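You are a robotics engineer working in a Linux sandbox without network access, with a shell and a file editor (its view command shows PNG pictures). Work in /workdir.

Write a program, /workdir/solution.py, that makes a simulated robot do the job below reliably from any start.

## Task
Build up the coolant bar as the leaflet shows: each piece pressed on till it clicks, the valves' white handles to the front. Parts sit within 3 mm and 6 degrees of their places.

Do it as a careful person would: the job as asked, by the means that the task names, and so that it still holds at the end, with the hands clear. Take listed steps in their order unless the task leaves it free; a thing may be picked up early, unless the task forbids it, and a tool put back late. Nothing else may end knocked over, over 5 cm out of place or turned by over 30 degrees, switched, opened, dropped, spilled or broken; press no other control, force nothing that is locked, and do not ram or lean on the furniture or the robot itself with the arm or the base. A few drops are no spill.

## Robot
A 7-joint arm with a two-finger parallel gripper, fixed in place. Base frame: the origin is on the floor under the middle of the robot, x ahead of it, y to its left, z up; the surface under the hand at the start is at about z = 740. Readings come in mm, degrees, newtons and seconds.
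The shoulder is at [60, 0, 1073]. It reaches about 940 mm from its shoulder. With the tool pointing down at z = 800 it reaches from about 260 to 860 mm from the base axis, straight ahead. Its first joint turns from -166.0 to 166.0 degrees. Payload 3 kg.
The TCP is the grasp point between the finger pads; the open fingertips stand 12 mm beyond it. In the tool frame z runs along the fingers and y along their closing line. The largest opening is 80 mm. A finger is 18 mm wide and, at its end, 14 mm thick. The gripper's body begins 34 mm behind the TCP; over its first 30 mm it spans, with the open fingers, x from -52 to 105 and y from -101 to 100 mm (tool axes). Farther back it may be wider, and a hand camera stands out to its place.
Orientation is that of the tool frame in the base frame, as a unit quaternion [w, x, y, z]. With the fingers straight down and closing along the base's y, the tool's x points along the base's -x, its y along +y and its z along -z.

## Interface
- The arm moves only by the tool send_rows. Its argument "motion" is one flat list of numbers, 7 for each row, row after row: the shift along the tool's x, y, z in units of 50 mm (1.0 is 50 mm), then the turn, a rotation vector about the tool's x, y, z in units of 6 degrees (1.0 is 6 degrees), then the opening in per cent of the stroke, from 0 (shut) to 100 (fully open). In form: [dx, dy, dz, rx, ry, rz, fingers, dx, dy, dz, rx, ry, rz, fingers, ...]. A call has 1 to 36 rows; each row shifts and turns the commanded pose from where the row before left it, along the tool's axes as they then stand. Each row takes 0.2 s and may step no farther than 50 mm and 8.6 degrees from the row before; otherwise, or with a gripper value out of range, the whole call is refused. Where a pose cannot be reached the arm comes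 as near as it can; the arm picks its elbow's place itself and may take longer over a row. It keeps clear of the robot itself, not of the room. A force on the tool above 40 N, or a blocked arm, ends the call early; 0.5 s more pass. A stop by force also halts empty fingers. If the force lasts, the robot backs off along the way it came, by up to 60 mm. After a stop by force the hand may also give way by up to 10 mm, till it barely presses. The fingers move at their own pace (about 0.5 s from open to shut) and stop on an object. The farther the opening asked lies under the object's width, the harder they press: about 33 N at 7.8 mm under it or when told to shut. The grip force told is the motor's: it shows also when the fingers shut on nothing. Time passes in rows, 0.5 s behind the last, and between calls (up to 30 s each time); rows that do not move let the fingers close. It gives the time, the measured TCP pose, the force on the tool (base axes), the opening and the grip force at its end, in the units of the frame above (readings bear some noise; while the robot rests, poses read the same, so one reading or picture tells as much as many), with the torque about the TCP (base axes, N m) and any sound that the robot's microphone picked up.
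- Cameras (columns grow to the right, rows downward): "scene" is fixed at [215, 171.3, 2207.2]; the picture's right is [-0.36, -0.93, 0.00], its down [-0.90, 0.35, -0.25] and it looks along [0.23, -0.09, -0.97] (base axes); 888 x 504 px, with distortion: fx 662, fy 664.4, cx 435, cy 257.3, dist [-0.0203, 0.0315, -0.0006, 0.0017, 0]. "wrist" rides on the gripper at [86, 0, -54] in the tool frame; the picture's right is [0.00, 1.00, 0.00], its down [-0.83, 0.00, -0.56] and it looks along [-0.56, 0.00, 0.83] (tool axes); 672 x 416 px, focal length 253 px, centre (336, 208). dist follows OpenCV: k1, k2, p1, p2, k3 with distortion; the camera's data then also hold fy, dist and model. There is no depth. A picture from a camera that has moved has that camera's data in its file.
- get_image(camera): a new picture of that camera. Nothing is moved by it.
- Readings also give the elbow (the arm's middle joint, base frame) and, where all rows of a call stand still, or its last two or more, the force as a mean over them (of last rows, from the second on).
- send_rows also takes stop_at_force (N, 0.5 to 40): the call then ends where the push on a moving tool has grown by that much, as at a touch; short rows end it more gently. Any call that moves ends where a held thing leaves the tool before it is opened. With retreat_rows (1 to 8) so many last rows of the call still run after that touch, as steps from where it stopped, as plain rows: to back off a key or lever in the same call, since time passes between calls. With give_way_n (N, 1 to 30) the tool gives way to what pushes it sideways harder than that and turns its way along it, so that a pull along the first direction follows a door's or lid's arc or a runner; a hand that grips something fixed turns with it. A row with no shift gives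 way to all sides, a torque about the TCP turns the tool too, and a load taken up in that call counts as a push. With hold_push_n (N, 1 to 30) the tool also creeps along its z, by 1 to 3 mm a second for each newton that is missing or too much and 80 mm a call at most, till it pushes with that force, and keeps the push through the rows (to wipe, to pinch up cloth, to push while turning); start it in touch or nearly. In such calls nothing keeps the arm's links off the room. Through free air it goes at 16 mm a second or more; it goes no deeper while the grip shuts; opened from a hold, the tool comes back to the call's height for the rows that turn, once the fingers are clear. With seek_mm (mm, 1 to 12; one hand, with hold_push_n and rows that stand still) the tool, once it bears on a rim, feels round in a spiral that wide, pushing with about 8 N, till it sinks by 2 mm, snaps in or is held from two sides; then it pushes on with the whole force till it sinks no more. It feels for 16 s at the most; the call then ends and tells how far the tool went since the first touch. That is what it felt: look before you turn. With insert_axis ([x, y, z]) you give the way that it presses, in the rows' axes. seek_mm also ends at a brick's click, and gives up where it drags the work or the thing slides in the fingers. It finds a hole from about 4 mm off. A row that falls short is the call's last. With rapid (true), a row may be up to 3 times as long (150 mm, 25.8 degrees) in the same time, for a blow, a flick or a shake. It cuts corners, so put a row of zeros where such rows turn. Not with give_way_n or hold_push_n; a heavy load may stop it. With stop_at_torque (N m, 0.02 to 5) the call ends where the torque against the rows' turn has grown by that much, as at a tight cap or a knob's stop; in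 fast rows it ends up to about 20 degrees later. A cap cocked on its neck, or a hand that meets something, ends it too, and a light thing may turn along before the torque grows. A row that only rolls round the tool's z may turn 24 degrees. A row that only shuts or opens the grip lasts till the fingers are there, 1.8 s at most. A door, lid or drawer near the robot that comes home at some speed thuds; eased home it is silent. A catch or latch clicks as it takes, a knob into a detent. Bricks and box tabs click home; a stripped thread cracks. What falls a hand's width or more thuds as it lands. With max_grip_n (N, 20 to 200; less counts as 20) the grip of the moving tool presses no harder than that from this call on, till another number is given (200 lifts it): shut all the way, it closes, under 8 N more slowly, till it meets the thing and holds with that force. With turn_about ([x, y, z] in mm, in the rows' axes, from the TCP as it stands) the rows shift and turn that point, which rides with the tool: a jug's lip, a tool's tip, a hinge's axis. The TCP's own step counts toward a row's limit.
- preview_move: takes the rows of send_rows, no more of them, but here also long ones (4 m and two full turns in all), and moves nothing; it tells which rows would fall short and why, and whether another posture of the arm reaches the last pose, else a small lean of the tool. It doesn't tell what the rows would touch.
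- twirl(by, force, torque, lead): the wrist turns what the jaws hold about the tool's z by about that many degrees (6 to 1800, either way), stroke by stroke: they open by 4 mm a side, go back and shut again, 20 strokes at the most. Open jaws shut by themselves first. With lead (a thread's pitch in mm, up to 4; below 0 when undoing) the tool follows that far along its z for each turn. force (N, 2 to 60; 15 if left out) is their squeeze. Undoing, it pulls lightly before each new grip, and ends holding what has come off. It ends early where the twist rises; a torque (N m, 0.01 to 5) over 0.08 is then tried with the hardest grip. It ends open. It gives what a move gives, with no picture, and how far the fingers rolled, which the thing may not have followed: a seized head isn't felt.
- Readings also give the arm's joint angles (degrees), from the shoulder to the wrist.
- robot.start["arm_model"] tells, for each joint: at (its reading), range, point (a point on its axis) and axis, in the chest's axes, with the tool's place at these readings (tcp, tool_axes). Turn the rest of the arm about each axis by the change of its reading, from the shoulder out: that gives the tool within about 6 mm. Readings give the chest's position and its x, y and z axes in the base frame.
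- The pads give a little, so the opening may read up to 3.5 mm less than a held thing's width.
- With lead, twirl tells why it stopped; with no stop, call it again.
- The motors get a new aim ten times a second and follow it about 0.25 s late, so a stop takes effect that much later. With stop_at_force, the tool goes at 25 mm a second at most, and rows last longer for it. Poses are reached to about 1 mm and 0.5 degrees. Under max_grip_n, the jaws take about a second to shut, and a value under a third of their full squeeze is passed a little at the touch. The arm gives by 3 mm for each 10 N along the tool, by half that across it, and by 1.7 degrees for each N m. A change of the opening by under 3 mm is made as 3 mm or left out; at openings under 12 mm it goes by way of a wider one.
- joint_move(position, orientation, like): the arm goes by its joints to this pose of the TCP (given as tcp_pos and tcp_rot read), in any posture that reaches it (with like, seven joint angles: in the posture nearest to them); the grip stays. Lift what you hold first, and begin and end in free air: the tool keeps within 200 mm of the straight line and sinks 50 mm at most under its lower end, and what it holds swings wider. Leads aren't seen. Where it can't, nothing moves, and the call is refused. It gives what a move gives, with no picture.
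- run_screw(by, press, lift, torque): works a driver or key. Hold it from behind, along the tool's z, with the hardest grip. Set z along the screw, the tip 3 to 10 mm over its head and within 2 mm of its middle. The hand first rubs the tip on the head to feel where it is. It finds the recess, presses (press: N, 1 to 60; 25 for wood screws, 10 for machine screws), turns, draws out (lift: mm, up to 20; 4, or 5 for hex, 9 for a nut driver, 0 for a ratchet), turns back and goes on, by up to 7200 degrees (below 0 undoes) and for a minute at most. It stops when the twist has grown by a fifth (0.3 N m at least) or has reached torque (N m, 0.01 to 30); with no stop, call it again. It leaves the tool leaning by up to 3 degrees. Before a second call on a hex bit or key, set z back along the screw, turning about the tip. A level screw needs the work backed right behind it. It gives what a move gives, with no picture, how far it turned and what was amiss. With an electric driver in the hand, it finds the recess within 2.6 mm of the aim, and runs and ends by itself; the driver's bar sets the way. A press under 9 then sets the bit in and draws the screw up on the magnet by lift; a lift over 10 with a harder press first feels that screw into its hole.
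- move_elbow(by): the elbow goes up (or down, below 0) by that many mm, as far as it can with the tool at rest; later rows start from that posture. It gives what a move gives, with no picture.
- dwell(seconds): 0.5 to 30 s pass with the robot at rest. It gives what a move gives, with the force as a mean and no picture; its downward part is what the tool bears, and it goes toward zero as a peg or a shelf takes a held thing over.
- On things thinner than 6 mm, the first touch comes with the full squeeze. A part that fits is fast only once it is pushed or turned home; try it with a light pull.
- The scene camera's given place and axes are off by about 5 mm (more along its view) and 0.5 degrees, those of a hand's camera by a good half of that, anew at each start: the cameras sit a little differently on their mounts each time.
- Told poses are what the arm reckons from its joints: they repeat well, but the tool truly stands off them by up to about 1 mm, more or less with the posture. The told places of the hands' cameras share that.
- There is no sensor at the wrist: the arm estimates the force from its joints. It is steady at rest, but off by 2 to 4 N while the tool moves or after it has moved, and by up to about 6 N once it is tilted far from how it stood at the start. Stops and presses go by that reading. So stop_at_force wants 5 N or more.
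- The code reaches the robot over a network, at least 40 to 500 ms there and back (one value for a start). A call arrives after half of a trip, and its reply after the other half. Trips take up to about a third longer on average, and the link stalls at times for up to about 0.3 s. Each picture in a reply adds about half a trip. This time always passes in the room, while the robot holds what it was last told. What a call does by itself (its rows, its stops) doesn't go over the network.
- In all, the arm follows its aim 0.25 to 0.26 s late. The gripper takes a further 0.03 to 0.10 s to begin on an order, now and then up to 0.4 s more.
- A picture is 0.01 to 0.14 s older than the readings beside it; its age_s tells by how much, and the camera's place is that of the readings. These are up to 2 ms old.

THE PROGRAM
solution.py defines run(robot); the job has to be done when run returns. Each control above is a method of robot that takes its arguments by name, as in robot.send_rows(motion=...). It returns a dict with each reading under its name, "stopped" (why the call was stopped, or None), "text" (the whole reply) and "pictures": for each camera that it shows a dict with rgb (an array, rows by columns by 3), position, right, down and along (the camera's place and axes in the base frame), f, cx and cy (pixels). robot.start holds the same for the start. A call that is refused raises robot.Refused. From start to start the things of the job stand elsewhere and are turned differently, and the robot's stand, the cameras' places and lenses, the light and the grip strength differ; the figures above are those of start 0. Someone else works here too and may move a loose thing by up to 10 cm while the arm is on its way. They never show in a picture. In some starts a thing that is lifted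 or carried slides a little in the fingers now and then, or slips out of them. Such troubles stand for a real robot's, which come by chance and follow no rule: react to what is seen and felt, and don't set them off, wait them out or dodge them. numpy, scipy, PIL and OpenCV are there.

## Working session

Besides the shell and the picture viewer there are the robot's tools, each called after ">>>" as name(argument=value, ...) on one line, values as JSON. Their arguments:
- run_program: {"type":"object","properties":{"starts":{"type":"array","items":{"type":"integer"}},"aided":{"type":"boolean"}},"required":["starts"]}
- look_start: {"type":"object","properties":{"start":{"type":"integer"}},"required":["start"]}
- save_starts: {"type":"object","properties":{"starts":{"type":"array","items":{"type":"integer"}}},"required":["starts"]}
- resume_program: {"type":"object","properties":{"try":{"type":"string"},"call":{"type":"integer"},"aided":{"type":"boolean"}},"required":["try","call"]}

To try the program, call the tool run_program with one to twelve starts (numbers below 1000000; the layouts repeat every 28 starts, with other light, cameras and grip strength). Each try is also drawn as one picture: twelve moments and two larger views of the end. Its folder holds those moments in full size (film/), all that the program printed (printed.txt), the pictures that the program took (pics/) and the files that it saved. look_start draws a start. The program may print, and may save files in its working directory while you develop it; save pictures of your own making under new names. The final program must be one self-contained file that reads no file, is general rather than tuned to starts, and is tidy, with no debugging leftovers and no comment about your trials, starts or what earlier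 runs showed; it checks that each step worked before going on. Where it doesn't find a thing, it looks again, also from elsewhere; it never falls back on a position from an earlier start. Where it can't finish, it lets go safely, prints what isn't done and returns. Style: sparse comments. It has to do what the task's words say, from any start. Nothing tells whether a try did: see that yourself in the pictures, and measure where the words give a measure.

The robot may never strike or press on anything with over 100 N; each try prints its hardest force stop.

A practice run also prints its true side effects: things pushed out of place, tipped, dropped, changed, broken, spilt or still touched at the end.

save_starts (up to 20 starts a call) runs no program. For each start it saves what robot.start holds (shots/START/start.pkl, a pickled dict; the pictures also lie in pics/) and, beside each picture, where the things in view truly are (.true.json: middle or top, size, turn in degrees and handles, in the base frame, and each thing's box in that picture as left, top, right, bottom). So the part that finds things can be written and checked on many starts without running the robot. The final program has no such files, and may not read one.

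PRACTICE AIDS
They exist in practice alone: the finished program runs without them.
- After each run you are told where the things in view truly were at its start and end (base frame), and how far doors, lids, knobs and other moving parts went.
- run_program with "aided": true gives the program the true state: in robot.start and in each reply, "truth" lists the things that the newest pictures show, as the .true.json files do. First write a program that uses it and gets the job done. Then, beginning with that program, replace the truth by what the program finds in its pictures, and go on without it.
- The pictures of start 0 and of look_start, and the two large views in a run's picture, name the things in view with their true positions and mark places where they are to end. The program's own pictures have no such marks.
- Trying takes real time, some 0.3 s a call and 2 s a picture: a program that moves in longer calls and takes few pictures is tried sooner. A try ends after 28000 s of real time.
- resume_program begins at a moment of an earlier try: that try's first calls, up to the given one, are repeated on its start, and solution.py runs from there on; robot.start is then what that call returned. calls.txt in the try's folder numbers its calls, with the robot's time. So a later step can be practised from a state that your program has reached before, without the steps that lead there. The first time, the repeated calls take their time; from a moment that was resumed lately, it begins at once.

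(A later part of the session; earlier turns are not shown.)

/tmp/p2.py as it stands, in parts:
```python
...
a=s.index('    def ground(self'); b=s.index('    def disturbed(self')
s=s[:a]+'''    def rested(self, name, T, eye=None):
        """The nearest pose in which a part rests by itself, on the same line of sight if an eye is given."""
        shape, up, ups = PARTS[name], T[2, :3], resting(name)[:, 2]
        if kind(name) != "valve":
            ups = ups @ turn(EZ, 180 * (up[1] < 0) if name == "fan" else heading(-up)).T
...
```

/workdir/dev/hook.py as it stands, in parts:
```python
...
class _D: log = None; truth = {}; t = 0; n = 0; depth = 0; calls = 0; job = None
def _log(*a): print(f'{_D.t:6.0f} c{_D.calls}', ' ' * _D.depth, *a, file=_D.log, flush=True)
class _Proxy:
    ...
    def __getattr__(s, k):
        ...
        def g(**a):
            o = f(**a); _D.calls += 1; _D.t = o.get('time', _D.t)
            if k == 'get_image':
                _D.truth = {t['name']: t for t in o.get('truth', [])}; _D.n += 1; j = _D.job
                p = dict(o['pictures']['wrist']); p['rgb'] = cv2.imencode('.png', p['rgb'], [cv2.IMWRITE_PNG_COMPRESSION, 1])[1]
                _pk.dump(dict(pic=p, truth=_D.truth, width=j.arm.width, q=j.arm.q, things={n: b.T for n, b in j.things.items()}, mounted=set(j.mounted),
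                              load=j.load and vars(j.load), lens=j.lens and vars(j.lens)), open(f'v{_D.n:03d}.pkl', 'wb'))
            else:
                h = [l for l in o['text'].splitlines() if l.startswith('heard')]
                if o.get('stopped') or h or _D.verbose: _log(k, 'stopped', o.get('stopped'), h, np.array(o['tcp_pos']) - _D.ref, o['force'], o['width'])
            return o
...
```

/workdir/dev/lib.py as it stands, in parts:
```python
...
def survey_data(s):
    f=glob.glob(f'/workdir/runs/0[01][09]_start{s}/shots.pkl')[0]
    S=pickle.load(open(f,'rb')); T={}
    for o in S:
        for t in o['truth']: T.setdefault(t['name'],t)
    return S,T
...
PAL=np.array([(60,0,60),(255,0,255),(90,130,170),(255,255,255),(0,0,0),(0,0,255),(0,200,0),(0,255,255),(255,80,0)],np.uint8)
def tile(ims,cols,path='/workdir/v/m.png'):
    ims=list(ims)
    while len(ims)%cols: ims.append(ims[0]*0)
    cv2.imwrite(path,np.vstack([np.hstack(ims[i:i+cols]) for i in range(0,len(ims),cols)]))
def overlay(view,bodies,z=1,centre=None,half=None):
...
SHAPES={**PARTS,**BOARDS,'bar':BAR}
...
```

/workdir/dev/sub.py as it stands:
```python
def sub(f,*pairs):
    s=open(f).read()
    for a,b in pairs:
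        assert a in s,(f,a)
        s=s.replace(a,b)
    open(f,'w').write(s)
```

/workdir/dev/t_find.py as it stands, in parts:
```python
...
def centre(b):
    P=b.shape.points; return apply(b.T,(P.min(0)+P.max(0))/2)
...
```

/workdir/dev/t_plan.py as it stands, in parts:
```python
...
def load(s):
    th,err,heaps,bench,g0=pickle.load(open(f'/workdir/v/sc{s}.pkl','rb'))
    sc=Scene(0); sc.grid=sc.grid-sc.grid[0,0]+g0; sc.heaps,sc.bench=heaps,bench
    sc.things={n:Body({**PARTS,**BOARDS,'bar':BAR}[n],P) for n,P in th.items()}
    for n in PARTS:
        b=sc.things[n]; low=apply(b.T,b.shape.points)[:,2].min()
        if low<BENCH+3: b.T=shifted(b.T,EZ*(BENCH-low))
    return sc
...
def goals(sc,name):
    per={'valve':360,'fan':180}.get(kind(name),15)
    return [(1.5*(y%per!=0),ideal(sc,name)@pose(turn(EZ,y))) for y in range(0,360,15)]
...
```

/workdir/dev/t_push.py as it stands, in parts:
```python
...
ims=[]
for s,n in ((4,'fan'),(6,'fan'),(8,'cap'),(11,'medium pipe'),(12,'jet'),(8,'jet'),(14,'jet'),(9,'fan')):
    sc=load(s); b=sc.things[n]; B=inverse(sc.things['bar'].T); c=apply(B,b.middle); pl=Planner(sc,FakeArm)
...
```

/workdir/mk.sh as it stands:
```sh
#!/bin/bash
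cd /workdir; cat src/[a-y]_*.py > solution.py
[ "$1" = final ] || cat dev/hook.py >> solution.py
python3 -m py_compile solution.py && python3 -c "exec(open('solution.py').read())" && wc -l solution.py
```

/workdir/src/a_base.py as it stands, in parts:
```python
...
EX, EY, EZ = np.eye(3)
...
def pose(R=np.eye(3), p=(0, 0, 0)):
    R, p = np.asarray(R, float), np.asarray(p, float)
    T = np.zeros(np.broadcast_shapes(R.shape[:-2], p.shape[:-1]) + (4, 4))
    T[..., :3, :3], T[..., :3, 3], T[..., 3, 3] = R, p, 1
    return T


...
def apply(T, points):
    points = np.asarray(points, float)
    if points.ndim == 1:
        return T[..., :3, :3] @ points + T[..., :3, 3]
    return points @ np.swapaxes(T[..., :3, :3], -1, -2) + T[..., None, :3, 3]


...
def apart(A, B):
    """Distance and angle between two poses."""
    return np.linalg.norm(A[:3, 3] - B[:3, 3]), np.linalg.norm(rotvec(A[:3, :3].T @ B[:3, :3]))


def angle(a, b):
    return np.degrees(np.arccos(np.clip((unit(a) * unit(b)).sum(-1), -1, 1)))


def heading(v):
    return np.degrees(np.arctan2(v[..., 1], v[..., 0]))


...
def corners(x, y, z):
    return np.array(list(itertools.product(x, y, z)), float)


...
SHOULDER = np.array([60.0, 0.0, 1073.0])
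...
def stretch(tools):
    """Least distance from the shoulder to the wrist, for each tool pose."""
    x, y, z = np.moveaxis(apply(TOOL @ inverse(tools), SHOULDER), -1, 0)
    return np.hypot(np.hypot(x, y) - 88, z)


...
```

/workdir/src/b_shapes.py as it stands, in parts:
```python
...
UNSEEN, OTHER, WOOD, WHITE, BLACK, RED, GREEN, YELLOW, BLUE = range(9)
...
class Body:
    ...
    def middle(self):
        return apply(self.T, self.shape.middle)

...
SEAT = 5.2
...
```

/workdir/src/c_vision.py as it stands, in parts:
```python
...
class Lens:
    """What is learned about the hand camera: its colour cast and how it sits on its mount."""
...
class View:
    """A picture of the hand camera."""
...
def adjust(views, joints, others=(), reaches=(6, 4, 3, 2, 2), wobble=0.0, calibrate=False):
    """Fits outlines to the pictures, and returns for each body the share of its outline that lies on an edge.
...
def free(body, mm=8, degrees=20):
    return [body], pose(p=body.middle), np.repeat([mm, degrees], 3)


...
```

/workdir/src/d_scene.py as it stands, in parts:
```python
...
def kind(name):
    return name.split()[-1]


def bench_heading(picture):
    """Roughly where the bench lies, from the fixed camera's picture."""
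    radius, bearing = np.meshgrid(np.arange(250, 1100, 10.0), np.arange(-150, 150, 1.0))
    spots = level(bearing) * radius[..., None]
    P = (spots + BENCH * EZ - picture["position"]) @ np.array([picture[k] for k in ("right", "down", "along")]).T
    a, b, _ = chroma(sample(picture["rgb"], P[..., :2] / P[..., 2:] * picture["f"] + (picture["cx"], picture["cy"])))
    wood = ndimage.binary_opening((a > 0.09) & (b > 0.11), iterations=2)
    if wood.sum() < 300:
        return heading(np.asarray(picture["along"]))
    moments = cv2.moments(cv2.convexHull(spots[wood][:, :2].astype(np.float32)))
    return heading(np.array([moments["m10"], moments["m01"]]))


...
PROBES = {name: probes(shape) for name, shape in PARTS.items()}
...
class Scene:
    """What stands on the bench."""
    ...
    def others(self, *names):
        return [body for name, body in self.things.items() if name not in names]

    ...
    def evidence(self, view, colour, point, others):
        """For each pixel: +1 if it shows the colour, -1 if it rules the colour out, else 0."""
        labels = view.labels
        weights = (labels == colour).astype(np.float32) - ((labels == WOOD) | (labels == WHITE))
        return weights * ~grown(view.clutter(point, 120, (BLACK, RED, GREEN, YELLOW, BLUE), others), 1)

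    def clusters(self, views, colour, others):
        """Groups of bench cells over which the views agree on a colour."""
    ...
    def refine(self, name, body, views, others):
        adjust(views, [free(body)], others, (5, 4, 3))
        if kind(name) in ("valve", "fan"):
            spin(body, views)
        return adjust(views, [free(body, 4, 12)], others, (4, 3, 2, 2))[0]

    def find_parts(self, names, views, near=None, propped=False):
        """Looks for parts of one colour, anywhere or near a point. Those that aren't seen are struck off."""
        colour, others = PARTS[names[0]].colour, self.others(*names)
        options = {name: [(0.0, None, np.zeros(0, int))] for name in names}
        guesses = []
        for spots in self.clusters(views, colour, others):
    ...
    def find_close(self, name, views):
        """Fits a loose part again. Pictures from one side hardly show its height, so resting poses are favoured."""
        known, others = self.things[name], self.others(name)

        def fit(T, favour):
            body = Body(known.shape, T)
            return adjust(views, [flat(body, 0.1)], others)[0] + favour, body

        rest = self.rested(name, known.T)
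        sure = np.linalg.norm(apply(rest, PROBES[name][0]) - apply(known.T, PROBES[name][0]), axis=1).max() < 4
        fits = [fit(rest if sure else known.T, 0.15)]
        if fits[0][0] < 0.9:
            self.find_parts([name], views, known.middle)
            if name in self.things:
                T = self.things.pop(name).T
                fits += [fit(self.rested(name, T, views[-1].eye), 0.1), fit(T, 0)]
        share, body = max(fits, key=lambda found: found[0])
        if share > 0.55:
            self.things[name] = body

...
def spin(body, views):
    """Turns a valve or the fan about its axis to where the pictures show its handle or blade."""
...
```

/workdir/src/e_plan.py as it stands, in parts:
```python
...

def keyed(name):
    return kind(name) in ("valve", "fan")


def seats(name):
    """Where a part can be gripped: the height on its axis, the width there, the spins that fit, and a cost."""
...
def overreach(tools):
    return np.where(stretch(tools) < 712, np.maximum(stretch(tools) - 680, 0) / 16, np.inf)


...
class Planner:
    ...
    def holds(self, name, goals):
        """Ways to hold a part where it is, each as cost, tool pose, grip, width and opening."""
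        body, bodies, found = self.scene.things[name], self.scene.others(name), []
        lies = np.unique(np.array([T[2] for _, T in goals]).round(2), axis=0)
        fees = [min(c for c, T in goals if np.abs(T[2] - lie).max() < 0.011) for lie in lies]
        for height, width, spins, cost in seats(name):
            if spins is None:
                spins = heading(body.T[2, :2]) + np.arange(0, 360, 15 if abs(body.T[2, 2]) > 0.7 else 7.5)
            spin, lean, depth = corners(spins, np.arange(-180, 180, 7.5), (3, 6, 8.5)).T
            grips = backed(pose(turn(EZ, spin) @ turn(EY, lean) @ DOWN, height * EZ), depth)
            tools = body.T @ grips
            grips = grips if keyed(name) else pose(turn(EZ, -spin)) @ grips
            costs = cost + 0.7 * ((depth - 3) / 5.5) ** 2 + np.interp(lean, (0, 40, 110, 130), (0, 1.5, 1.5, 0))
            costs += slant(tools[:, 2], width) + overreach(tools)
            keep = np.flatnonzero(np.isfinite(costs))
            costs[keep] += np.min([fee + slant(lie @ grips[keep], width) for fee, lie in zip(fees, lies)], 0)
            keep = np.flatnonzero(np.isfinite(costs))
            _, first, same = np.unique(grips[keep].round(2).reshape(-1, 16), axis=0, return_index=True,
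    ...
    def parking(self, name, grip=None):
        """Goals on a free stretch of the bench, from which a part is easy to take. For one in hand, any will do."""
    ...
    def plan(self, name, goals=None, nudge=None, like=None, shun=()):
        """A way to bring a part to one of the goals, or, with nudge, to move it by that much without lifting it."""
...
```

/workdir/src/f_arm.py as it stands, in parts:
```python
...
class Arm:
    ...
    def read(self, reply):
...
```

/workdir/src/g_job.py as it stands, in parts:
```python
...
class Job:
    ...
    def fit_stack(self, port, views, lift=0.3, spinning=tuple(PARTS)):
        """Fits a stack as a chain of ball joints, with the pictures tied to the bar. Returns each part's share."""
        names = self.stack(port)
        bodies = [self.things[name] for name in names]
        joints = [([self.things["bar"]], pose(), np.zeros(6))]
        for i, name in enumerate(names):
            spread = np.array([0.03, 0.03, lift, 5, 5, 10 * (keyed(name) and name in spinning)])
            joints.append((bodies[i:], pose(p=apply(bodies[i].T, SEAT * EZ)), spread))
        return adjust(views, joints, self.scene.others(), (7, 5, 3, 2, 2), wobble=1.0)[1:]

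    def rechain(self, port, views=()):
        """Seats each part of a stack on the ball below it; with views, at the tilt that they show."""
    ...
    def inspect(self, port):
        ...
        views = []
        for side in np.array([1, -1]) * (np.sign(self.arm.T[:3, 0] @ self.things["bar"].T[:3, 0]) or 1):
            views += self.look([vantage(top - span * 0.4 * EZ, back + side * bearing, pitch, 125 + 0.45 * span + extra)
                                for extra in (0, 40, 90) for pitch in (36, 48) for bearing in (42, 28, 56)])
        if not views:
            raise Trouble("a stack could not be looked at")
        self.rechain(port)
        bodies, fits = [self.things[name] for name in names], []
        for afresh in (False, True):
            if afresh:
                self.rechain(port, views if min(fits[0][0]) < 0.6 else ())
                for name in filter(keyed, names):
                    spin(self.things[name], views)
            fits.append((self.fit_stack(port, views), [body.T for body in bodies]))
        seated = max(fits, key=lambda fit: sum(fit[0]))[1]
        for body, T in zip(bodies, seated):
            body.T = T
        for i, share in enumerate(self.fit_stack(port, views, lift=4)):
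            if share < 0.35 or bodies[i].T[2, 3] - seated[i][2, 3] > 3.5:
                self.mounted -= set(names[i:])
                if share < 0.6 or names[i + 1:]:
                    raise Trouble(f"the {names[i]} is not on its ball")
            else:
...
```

View /workdir/v/m.png

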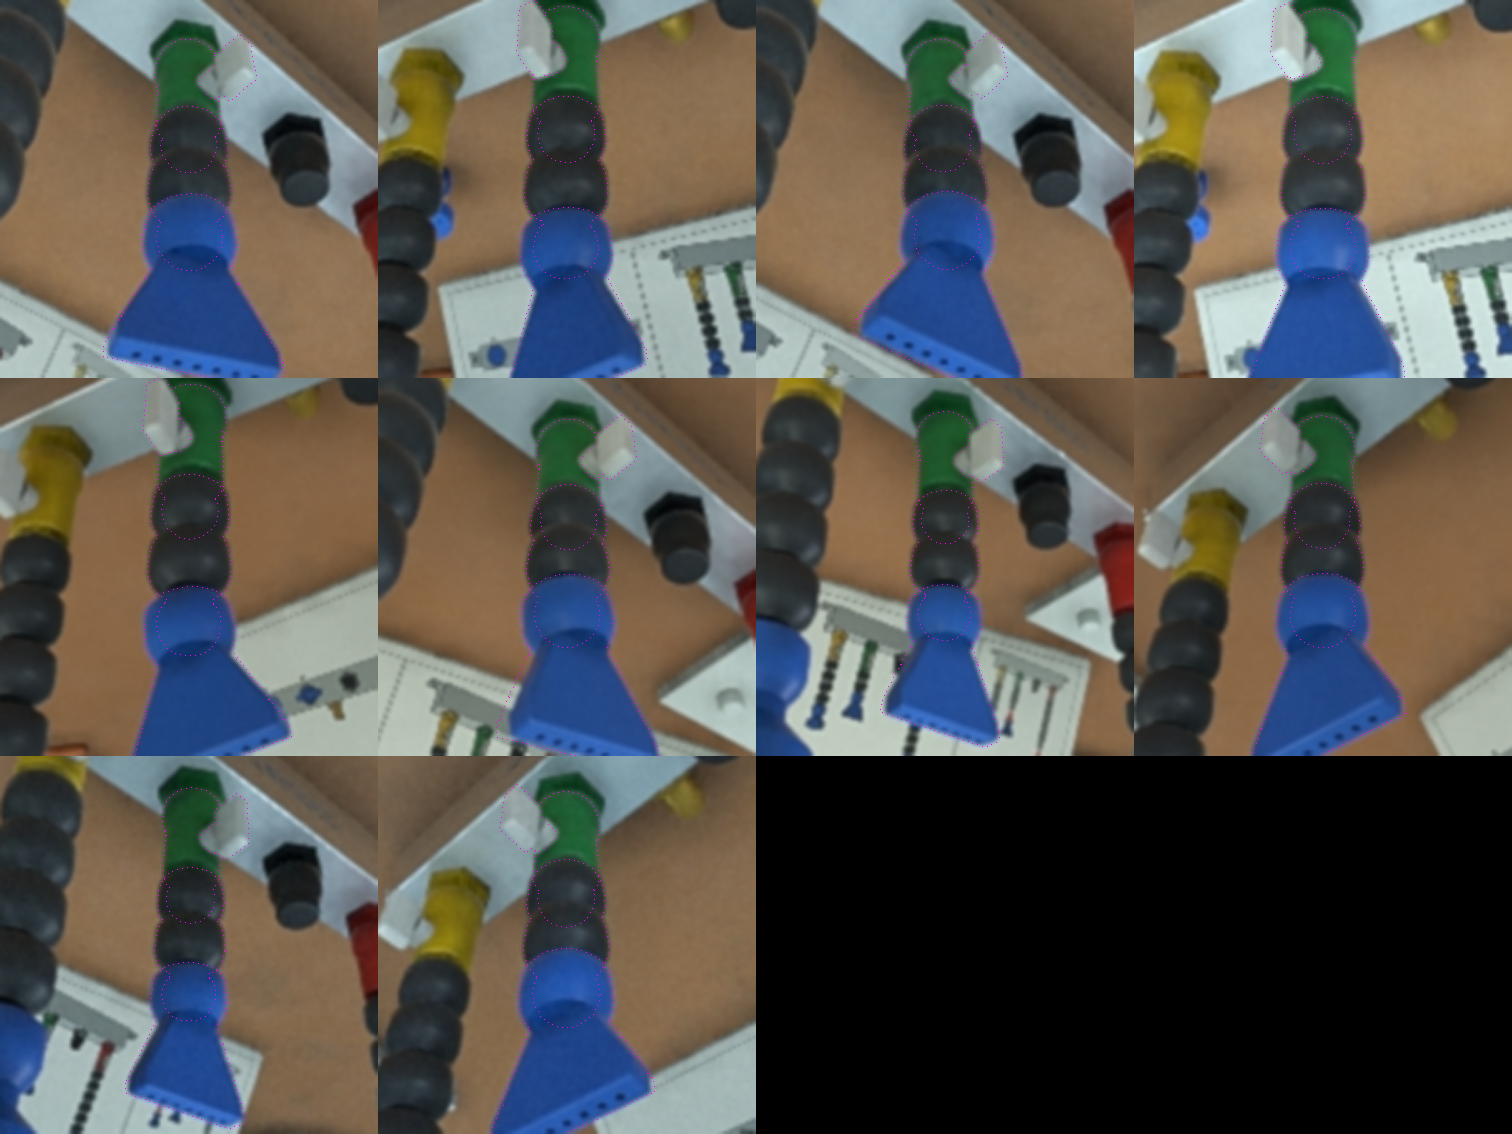

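```bash
cd /workdir && cat > /tmp/p4.py <<'EOF'
exec(open('/workdir/dev/sub.py').read())
sub('/workdir/src/g_job.py',
('''        for i, name in enumerate(names):
            spread = np.array([0.03, 0.03, lift, 5, 5, 10 * (keyed(name) and name in spinning)])
            joints.append((bodies[i:], pose(p=apply(bodies[i].T, SEAT * EZ)), spread))
''','''        for i, (name, body) in enumerate(zip(names, bodies)):
            joints.append((bodies[i:], pose(p=apply(body.T, SEAT * EZ)), np.array([0.03, 0.03, lift, 5, 5, 0])))
            if keyed(name) and name in spinning:
                joints.append(([body], body.T, np.array([0, 0, 0, 0, 0, 10])))
'''),
('''        for afresh in (False, True):
            if afresh:
                self.rechain(port, views if min(fits[0][0]) < 0.6 else ())
                for name in filter(keyed, names):
                    spin(self.things[name], views)
            fits.append((self.fit_stack(port, views), [body.T for body in bodies]))
''','''        for tries in range(4):
            if tries == 2:
                if max(min(shares) for shares, _ in fits) > 0.65:
                    break
                self.rechain(port, views)
            for name in filter(keyed, names if tries else ()):
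                spin(self.things[name], views)
            fits.append((self.fit_stack(port, views), [body.T for body in bodies]))
'''))
EOF
python3 /tmp/p4.py && ./mk.sh && OMP_NUM_THREADS=1 python3 dev/t_insp.py '01[23]*' 25
```

```text
2089 solution.py
012_start1 63 green valve -2.5 5
013_start4 143 fan -70.0 5
yaw 116 -0.8527653446680806 6.4852130441004805
{'cap': array([95.2, 95.3, 97.1]), 'valve': array([64.7, 74.4, 82.4]), 'pipe': array([85.8, 91.4, 96.1]), 'rose': array([90.9, 91.8, 93.9]), 'jet': array([94.7, 95. , 99. ]), 'fan': array([56. , 74.2, 82. ])}
```

```bash
cd /workdir && OMP_NUM_THREADS=1 timeout 570 python3 dev/t_find.py 0 1 2 3 4 5 6 7 8 9 10 11 12 14 17 2>&1 | cut -c1-260
```

```text
0 2+14+1s share 0.92 eye [-2.1 -0.8  0.2] [-14.   4. -11.] mean [-0.3 -0.7 -0.5] sd [0.6 0.4 1. ]  [True, False, False]
1 2+21+1s share 0.91 eye [-1.7  1.4 -2.5] [ 14. -19.   1.] mean [ 0.8  0.7 -0.5] sd [0.4 0.5 1.2]  [True, False, False]
2 2+17+1s share 0.91 eye [-0.8  1.3  1. ] [ 3. 22. 10.] mean [-0.4  0.5 -0.5] sd [0.5 0.3 0.7]  [True, False, False]
3 2+22+1s share 0.94 eye [-0.6 -2.8  0.2] [-19.   6.  11.] mean [ 0.4  1.  -0.1] sd [0.4 0.3 0.6]  [True, False, False]
4 2+25+1s share 0.90 eye [ 0.8 -0.6 -2.8] [-17.  19.   3.] mean [ 0.1 -0.3 -0.5] sd [0.4 0.5 0.9]  [True, False, False]
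5 2+20+1s share 0.91 eye [-3.3  0.3 -0.7] [  4.  -0. -26.] mean [ 0.8  0.3 -0.3] sd [0.5 0.6 0.8]  [True, False, False]
6 2+24+1s share 0.90 eye [-2.3 -2.6 -2.2] [  8. -24.  15.] mean [-0.9 -0.1 -0.4] sd [0.4 0.5 0.9] fan MISSING [True, False, False]
7 2+17+1s share 0.93 eye [ 3.1 -0.1  4. ] [ 16.  14. -16.] mean [-1.2  0.6 -0.4] sd [0.4 0.8 0.7]  [True, False, False]
8 3+24+1s share 0.92 eye [-0.8 -2.1  2.5] [ -7.  17. -37.] mean [-0.1 -1.3 -0.2] sd [0.6 0.4 0.7]  [True, False, False]
9 2+18+1s share 0.90 eye [ 1.9 -0.9  3.1] [  3.   9. -11.] mean [-0.8  0.9  0. ] sd [0.5 0.5 0.8]  [True, False, False]
10 2+17+1s share 0.90 eye [0.  1.4 3.2] [-9. 20.  4.] mean [ 0.2  0.5 -0.1] sd [0.5 0.2 0.9]  [True, False, False]
11 1+13+1s share 0.91 eye [3.  2.4 6.1] [ 6. 12. -2.] mean [-0.5 -0.2  0. ] sd [0.5 0.4 0.7] fan [-1.5  0.7  1.2] t-6 y0 [True, False, False]
12 2+20+1s share 0.90 eye [-1.2 -0.1  0.5] [ 8. 12.  1.] mean [ 2.3 -0.2 -0.6] sd [3.9 1.4 0.9] red valve [15.2 -4.7 -1.9] t0 y0 [True, False, False]
14 2+24+1s share 0.93 eye [-0.2 -1.7 -1.5] [ 1.  4. 17.] mean [-0.4 -0.3 -0.2] sd [0.3 0.3 0.7]  [True, False, False]
17 2+17+1s share 0.94 eye [-0.3  4.   4.4] [  7. -21.   1.] mean [-0.1 -0.3 -0.4] sd [0.4 0.4 0.7]  [True, False, False]
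```

```bash
cd /workdir && cat > /tmp/g.py <<'EOF'
exec(open('/workdir/dev/t_find.py').read().split("if __name__")[0])
S,T=survey_data(12); print([[t['centre'] for t in o['truth'] if t['name']=='red valve'] for o in S])
S,T=survey_data(6); t=T['fan nozzle']; print(t)
th,err,heaps,bench,g0=pickle.load(open('/workdir/v/sc6.pkl','rb'))
lens=Lens(S[1]['pictures']['wrist']['rgb']); lens.error=err; V=[View(o['pictures']['wrist'],80,lens) for o in S[1:]]
sc=Scene(0); sc.grid=sc.grid-sc.grid[0,0]+g0; sc.heaps,sc.bench=heaps,bench; sc.things={n:Body(SHAPES[n],P) for n,P in th.items()}
r0=sc.refine; px=sc.pixels
def rf(name,b,views,o):
    s=r0(name,b,views,o); print(name,centre(b)-t['centre'],round(angle(b.T[:3,2],EZ)),round(s,2),px(b,views,[sc.evidence(v,BLUE,b.middle,o) for v in views],BLUE)[0]); return s
sc.refine=rf
print([(len(c),c.mean(0)) for c in sc.clusters(V,BLUE,sc.others('fan'))])
sc.find_parts(['fan'],V); print('fan' in sc.things)
c=np.array(t['centre']); ims=[]
for v in V:
    ims.append(overlay(v,[b for n,b in sc.things.items() if n=='fan'],5,c,30))
for v in V:
    v.rgb=PAL[v.labels][:,:,::-1].astype(np.float32); ims.append(overlay(v,[],5,c,30))
tile(ims,len(V))
EOF
OMP_NUM_THREADS=1 python3 /tmp/g.py
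```

```text
[[[307.0, 671.0, 761.0]], [[307.0, 671.0, 761.0]], [[307.0, 671.0, 761.0]], [[307.0, 671.0, 761.0]], [[307.0, 671.0, 761.0]], [[307.0, 671.0, 761.0]], [[307.0, 671.0, 761.0]]]
{'name': 'fan nozzle', 'centre': [397.0, -518.0, 750.0], 'size': [42.0, 26.0, 46.0], 'yaw': -88.0, 'tilt': 104, 'foot_top_z': [732.0, 768.0]}
[(103, array([ 395.1, -516.7,    0. ])), (11, array([ 258.6, -589.7,    0. ]))]
fan [-1.3 -0.4 -0.4] 106 0.52 [2531.   75.]
fan [-1.6 -1.2  0.4] 102 0.48 [2501.  123.]
fan [ 0.8 -2.1  0.4] 97 0.26 [2298.  271.]
fan [-7.7  1.3 -0.6] 117 0.22 [2141.  439.]
fan [-13.1   7.1  -4.2] 125 0.29 [1758.  155.]
fan [13.7  2.2 18.7] 9 0.26 [1593. 1640.]
False
```

View /workdir/v/m.png

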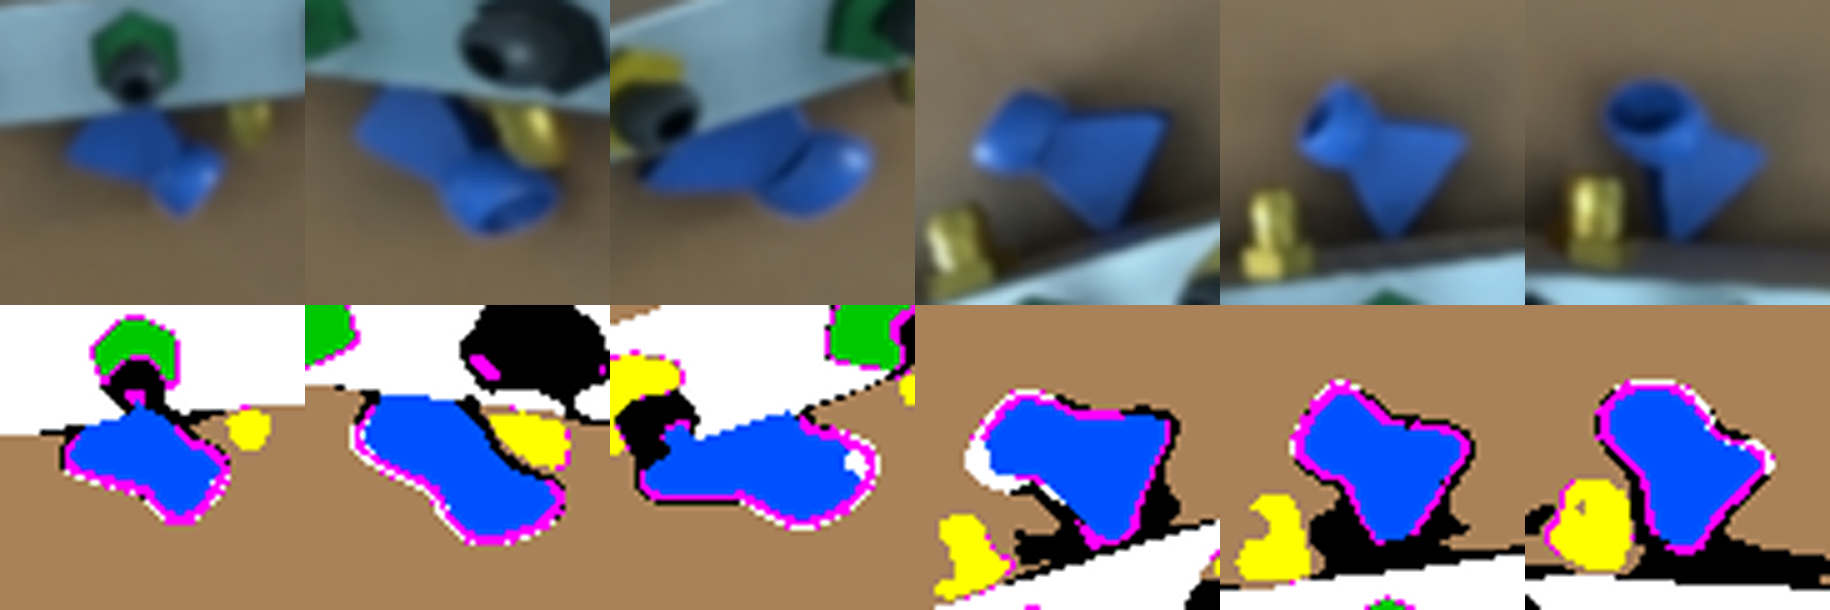

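```bash
cd /workdir && cat > /tmp/p5.py <<'EOF'
exec(open('/workdir/dev/sub.py').read())
sub('/workdir/src/d_scene.py',
('''        adjust(views, [free(body)], others, (5, 4, 3))
        if kind(name) in ("valve", "fan"):
            spin(body, views)
        return adjust(views, [free(body, 4, 12)], others, (4, 3, 2, 2))[0]
''','''        adjust(views, [free(body)], others, (5, 4, 3))
        starts, fits = [body.T], []
        if keyed(name):
            spin(body, views)
            starts += [body.T] * int(apart(body.T, starts[0])[1] > 8)
        for body.T in starts:
            fits.append((adjust(views, [free(body, 4, 12)], others, (4, 3, 2, 2))[0], body.T))
        share, body.T = max(fits, key=lambda fit: fit[0])
        return share
'''),
('''def bench_heading(''','''def keyed(name):
    return kind(name) in ("valve", "fan")


def bench_heading('''))
sub('/workdir/src/e_plan.py',('''def keyed(name):
    return kind(name) in ("valve", "fan")


''',''))
EOF
python3 /tmp/p5.py; sed -i 's/^S,T=survey_data(12).*$//; s/survey_data(6); t=T\[.fan nozzle.\]/survey_data(S0); t=T[TN.get(N,N)]/; s/sc6.pkl./sc%d.pkl'"'"'%S0/; s/'"'fan'"'/N/g; s/BLUE/PARTS[N].colour/g' /tmp/g.py; sed -i '1a S0,N=int(sys.argv[1]),sys.argv[2]' /tmp/g.py; OMP_NUM_THREADS=1 python3 /tmp/g.py 6 fan;  OMP_NUM_THREADS=1 python3 /tmp/g.py 12 'red valve'
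```

```text
{'name': 'fan nozzle', 'centre': [397.0, -518.0, 750.0], 'size': [42.0, 26.0, 46.0], 'yaw': -88.0, 'tilt': 104, 'foot_top_z': [732.0, 768.0]}
[(103, array([ 395.1, -516.7,    0. ])), (11, array([ 258.6, -589.7,    0. ]))]
fan [-1.  -0.4  0.5] 104 0.9 [2938.   89.]
fan [-1.1 -0.6  0.6] 102 0.88 [2942.   90.]
fan [ 0.8 -1.8  2.1] 96 0.36 [2567.  589.]
fan [-7.3  1.4 -0.4] 117 0.23 [2177.  431.]
fan [-13.9   6.5  -5.8] 131 0.3 [1762.   98.]
fan [13.7  2.2 18.7] 9 0.26 [1593. 1640.]
True
{'name': 'red valve', 'centre': [307.0, 671.0, 761.0], 'size': [26.0, 42.0, 57.0], 'yaw': 151.0, 'tilt': 93, 'foot_top_z': [741.0, 782.0]}
[(118, array([314.2, 664.4,   0. ]))]
red valve [ 1.6  0.3 -0.1] 93 0.95 [1898.  122.]
red valve [  8.9 -13.2   1.9] 6 0.3 [1043.  487.]
red valve [13.9 -5.5 -3.6] 88 0.55 [1760.  273.]
red valve [ 1.6  0.3 -0.1] 93 0.95 [1898.  121.]
red valve [  8.7 -20.8  -0.4] 91 0.38 [1562.  527.]
True
```

View /workdir/v/m.png

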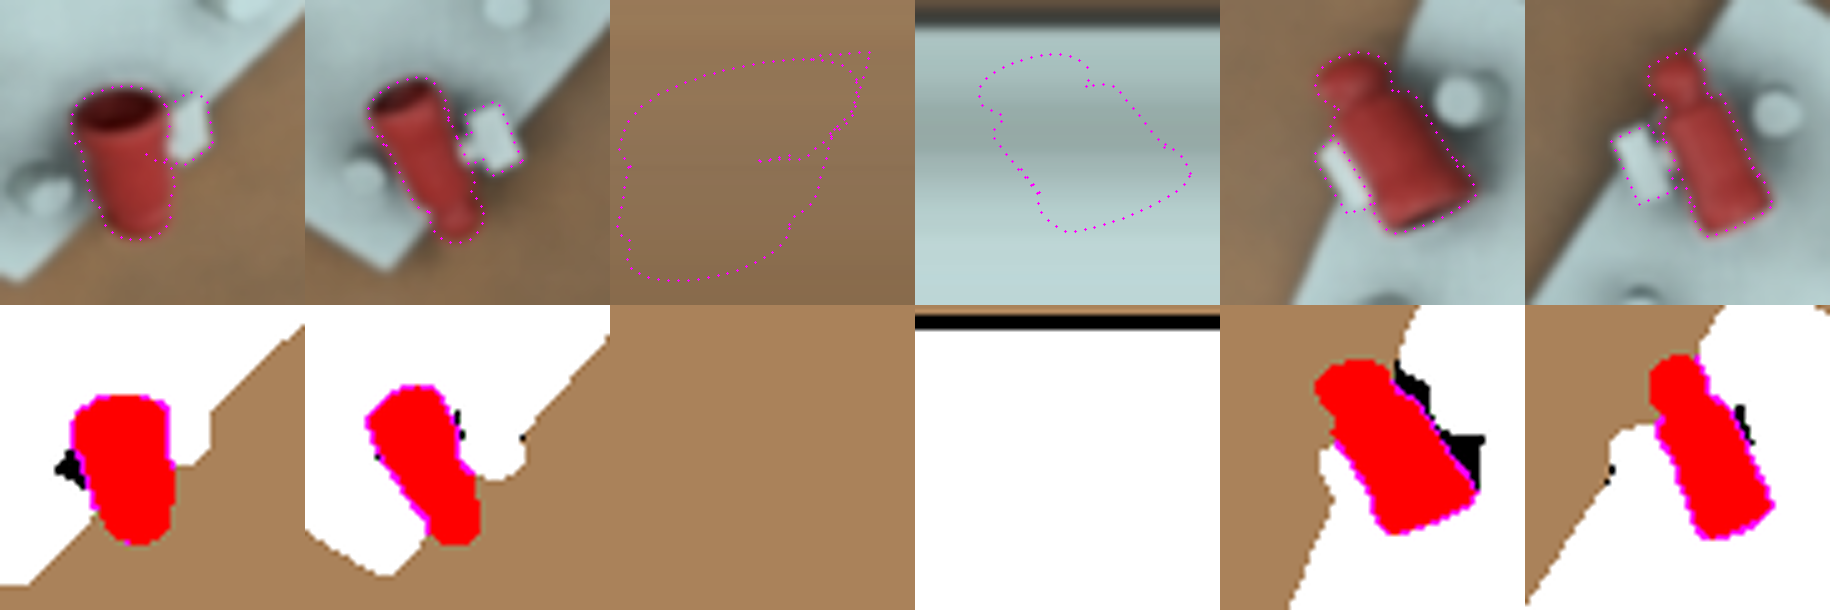

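```bash
cd /workdir && python3 - <<'EOF'
exec(open('/workdir/dev/sub.py').read())
sub('/workdir/src/d_scene.py',("np.linalg.norm(apply(rest, PROBES[name][0]) - apply(known.T, PROBES[name][0]), axis=1).max() < 4","np.linalg.norm(apply(rest - known.T, known.shape.points), axis=1).max() < 4"))
EOF
./mk.sh; OMP_NUM_THREADS=1 python3 dev/t_find.py 6 12 | cut -c1-200; OMP_NUM_THREADS=1 timeout 500 python3 dev/t_plan.py 12 4 6 8 11 0 1
```

```text
2094 solution.py
6 2+25+1s share 0.90 eye [-2.3 -2.6 -2.3] [  8. -24.  16.] mean [-0.9 -0.1 -0.4] sd [0.4 0.4 0.9]  [True, False, False]
12 2+22+1s share 0.90 eye [-1.2 -0.1  0.5] [ 8. 12.  1.] mean [ 1.2  0.2 -0.4] sd [0.4 0.3 0.8]  [True, False, False]
12 25s jet NONE t104 STUCK h0
4 27s cap NONE t3 STUCK h0; rose NONE t178 now 8.4->3.8; fan NONE t103 STUCK h0
6 34s fan NONE t103 STUCK h0
8 36s red valve NONE t94 now 6.2->7.9; jet NONE t104 early 6.9->6.1; fan NONE t103 now 9.5->8.9
11 28s medium pipe NONE t90 STUCK h0; rose NONE t176 now 6.8->3.8
0 38s jet NONE t104 now 5.1->6.2
1 27s fan NONE t104 now 4.5->9.7
```

```bash
cd /workdir && sleep 5; OMP_NUM_THREADS=1 timeout 560 python3 dev/t_plan.py 2 3 5 7 9 10 14 17
```

```text
2 24s 
3 29s yellow valve NONE t92 now 4.8->7.5; jet NONE t106 now 6.0->6.3
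5 25s yellow valve NONE t93 now 3.9->7.7; jet NONE t106 now 6.0->5.2
7 27s jet NONE t105 now 5.0->6.5
9 28s short pipe NONE t90 STUCK h0; rose NONE t176 now 6.6->4.1; fan NONE t104 early 4.0->9.0
10 27s 
14 32s jet NONE t105 early 4.1->6.3
17 27s 
```

```bash
cd /workdir && sed -i 's/stretch(tools) < 712/stretch(tools) < 717/' src/e_plan.py && cat > /tmp/h.py <<'EOF'
exec(open('/workdir/dev/t_plan.py').read().split("if __name__=='__main__':\n  for s in map")[0])
for s,n in ((4,'cap'),(9,'short pipe'),(12,'jet')):
    sc=load(s); pl=Planner(sc,FakeArm); b=sc.things[n]; H=pl.holds(n,goals(sc,n)); print(s,n,b.middle,np.hypot(*b.middle[:2]),len(H),sorted(stretch(h[1]).round(1) for h in H)[:10])
    p=pl.plan(n,goals(sc,n)); print(p and (p.cost,stretch(p.start.T),angle(p.start.T[:3,2],-EZ)))
    H=pl.holds(n,pl.parking(n)); p=pl.plan(n,pl.parking(n)); print(len(H),p and (p.cost,stretch(p.start.T),angle(p.start.T[:3,2],-EZ)))
EOF
OMP_NUM_THREADS=1 python3 /tmp/h.py | sed 's/np.float64//g'; sed -i "s/(8,'cap')/(9,'short pipe')/; s/(9,'fan')/(4,'cap')/" dev/t_push.py; OMP_NUM_THREADS=1 python3 dev/t_push.py
```

```text
4 cap [303.6 840.7 752.4] 893.832624785263 4 [(712.1), (712.1), (712.2), (712.2)]
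((10.070339213773652), (712.1173012980483), (38.95371311283909))
4 ((10.966446163881674), (712.1173012980483), (38.95371311283909))
9 short pipe [ 796.5 -484.   752.7] 932.025746399718 0 []
None
2 ((13.18364903660383), (715.2137326427862), (52.3340417022726))
12 jet [553.4 494.3 748.7] 742.0228910590008 0 []
None
0 None
```

View /workdir/v/m.png

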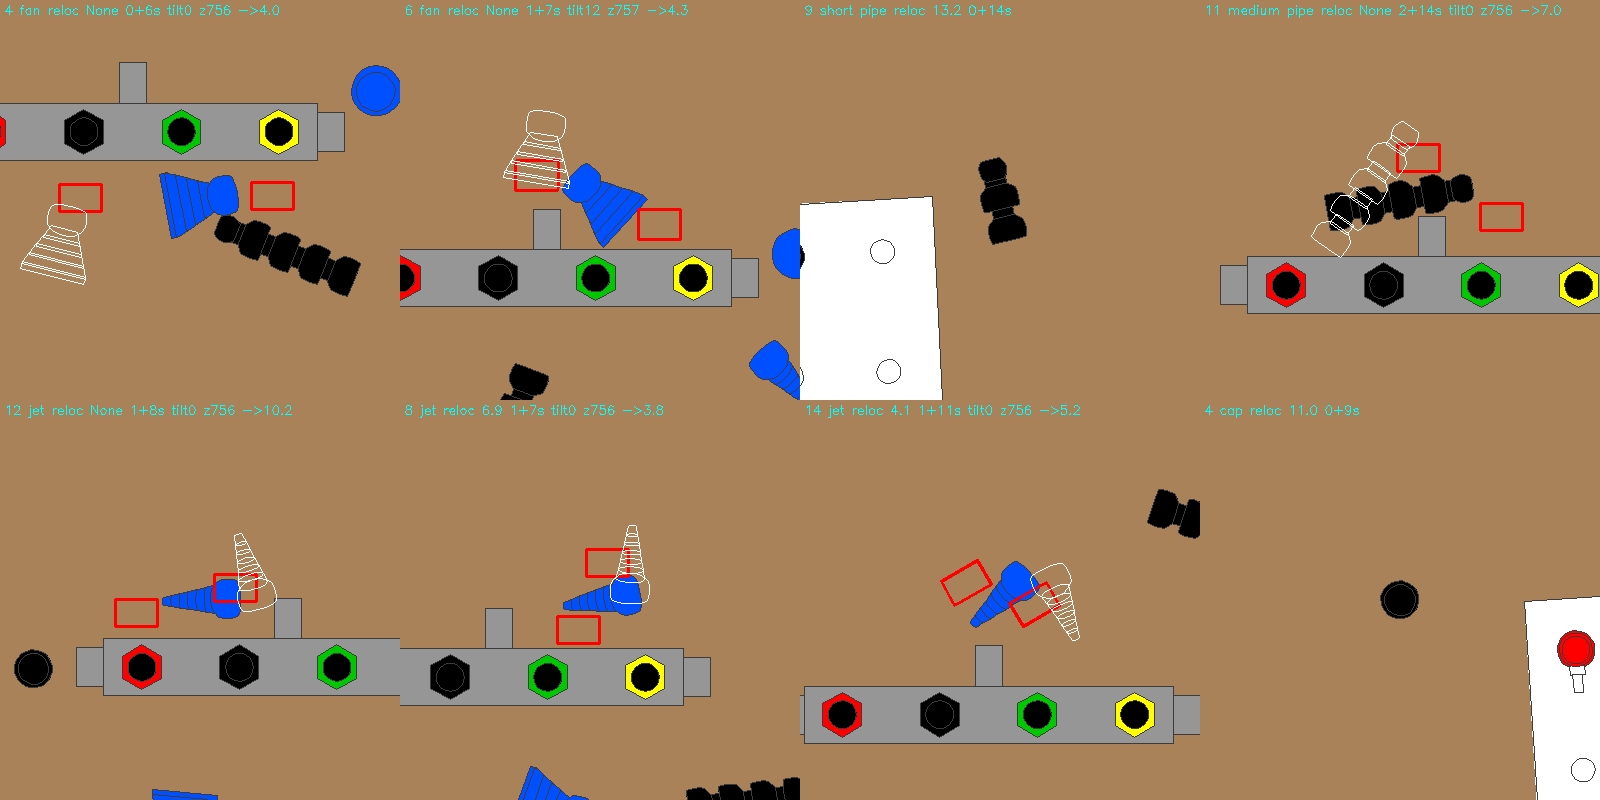

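```bash
cd /workdir && python3 - <<'EOF'
exec(open('/workdir/dev/sub.py').read())
sub('/workdir/src/e_plan.py',
('''        for height, width, spins, cost in seats(name):
            if spins is None:
                spins = heading(body.T[2, :2]) + np.arange(0, 360, 15 if abs(body.T[2, 2]) > 0.7 else 7.5)
            spin, lean, depth = corners(spins, np.arange(-180, 180, 7.5), (3, 6, 8.5)).T
''','''        step = 7.5 if np.linalg.norm(body.middle - SHOULDER) < 915 else 3.75
        for height, width, spins, cost in seats(name):
            if spins is None:
                spins = heading(body.T[2, :2]) + np.arange(0, 360, 2 * step if abs(body.T[2, 2]) > 0.7 else step)
            spin, lean, depth = corners(spins, np.arange(-180, 180, step), (3, 6, 8.5)).T
'''))
sub('/workdir/dev/hook.py',
("            o = f(**a); _D.calls += 1;","""            try: o = f(**a)
            except s.Refused as e: _log(k, 'REFUSED', e, _D.job.arm.q, np.array(a.get('like', 0)), _D.job.arm.T[:3, 3], np.array(a.get('position', 0))); raise
            _D.calls += 1;"""))
EOF
./mk.sh; OMP_NUM_THREADS=1 python3 /tmp/h.py | sed 's/np.float64//g'
```

```text
2097 solution.py
4 cap [303.6 840.7 752.4] 893.832624785263 32 [(707.5), (707.5), (712.1), (712.1), (712.2), (712.2), (713.6), (713.6), (713.6), (713.6)]
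((8.864920076163182), (714.4089246670623), (28.50260018302601))
32 ((8.559194641556633), (714.4089246670623), (28.50260018302601))
9 short pipe [ 796.5 -484.   752.7] 932.025746399718 0 []
None
12 ((13.255440437265058), (716.6505012885794), (48.58404170227259))
12 jet [553.4 494.3 748.7] 742.0228910590008 0 []
None
0 None
```

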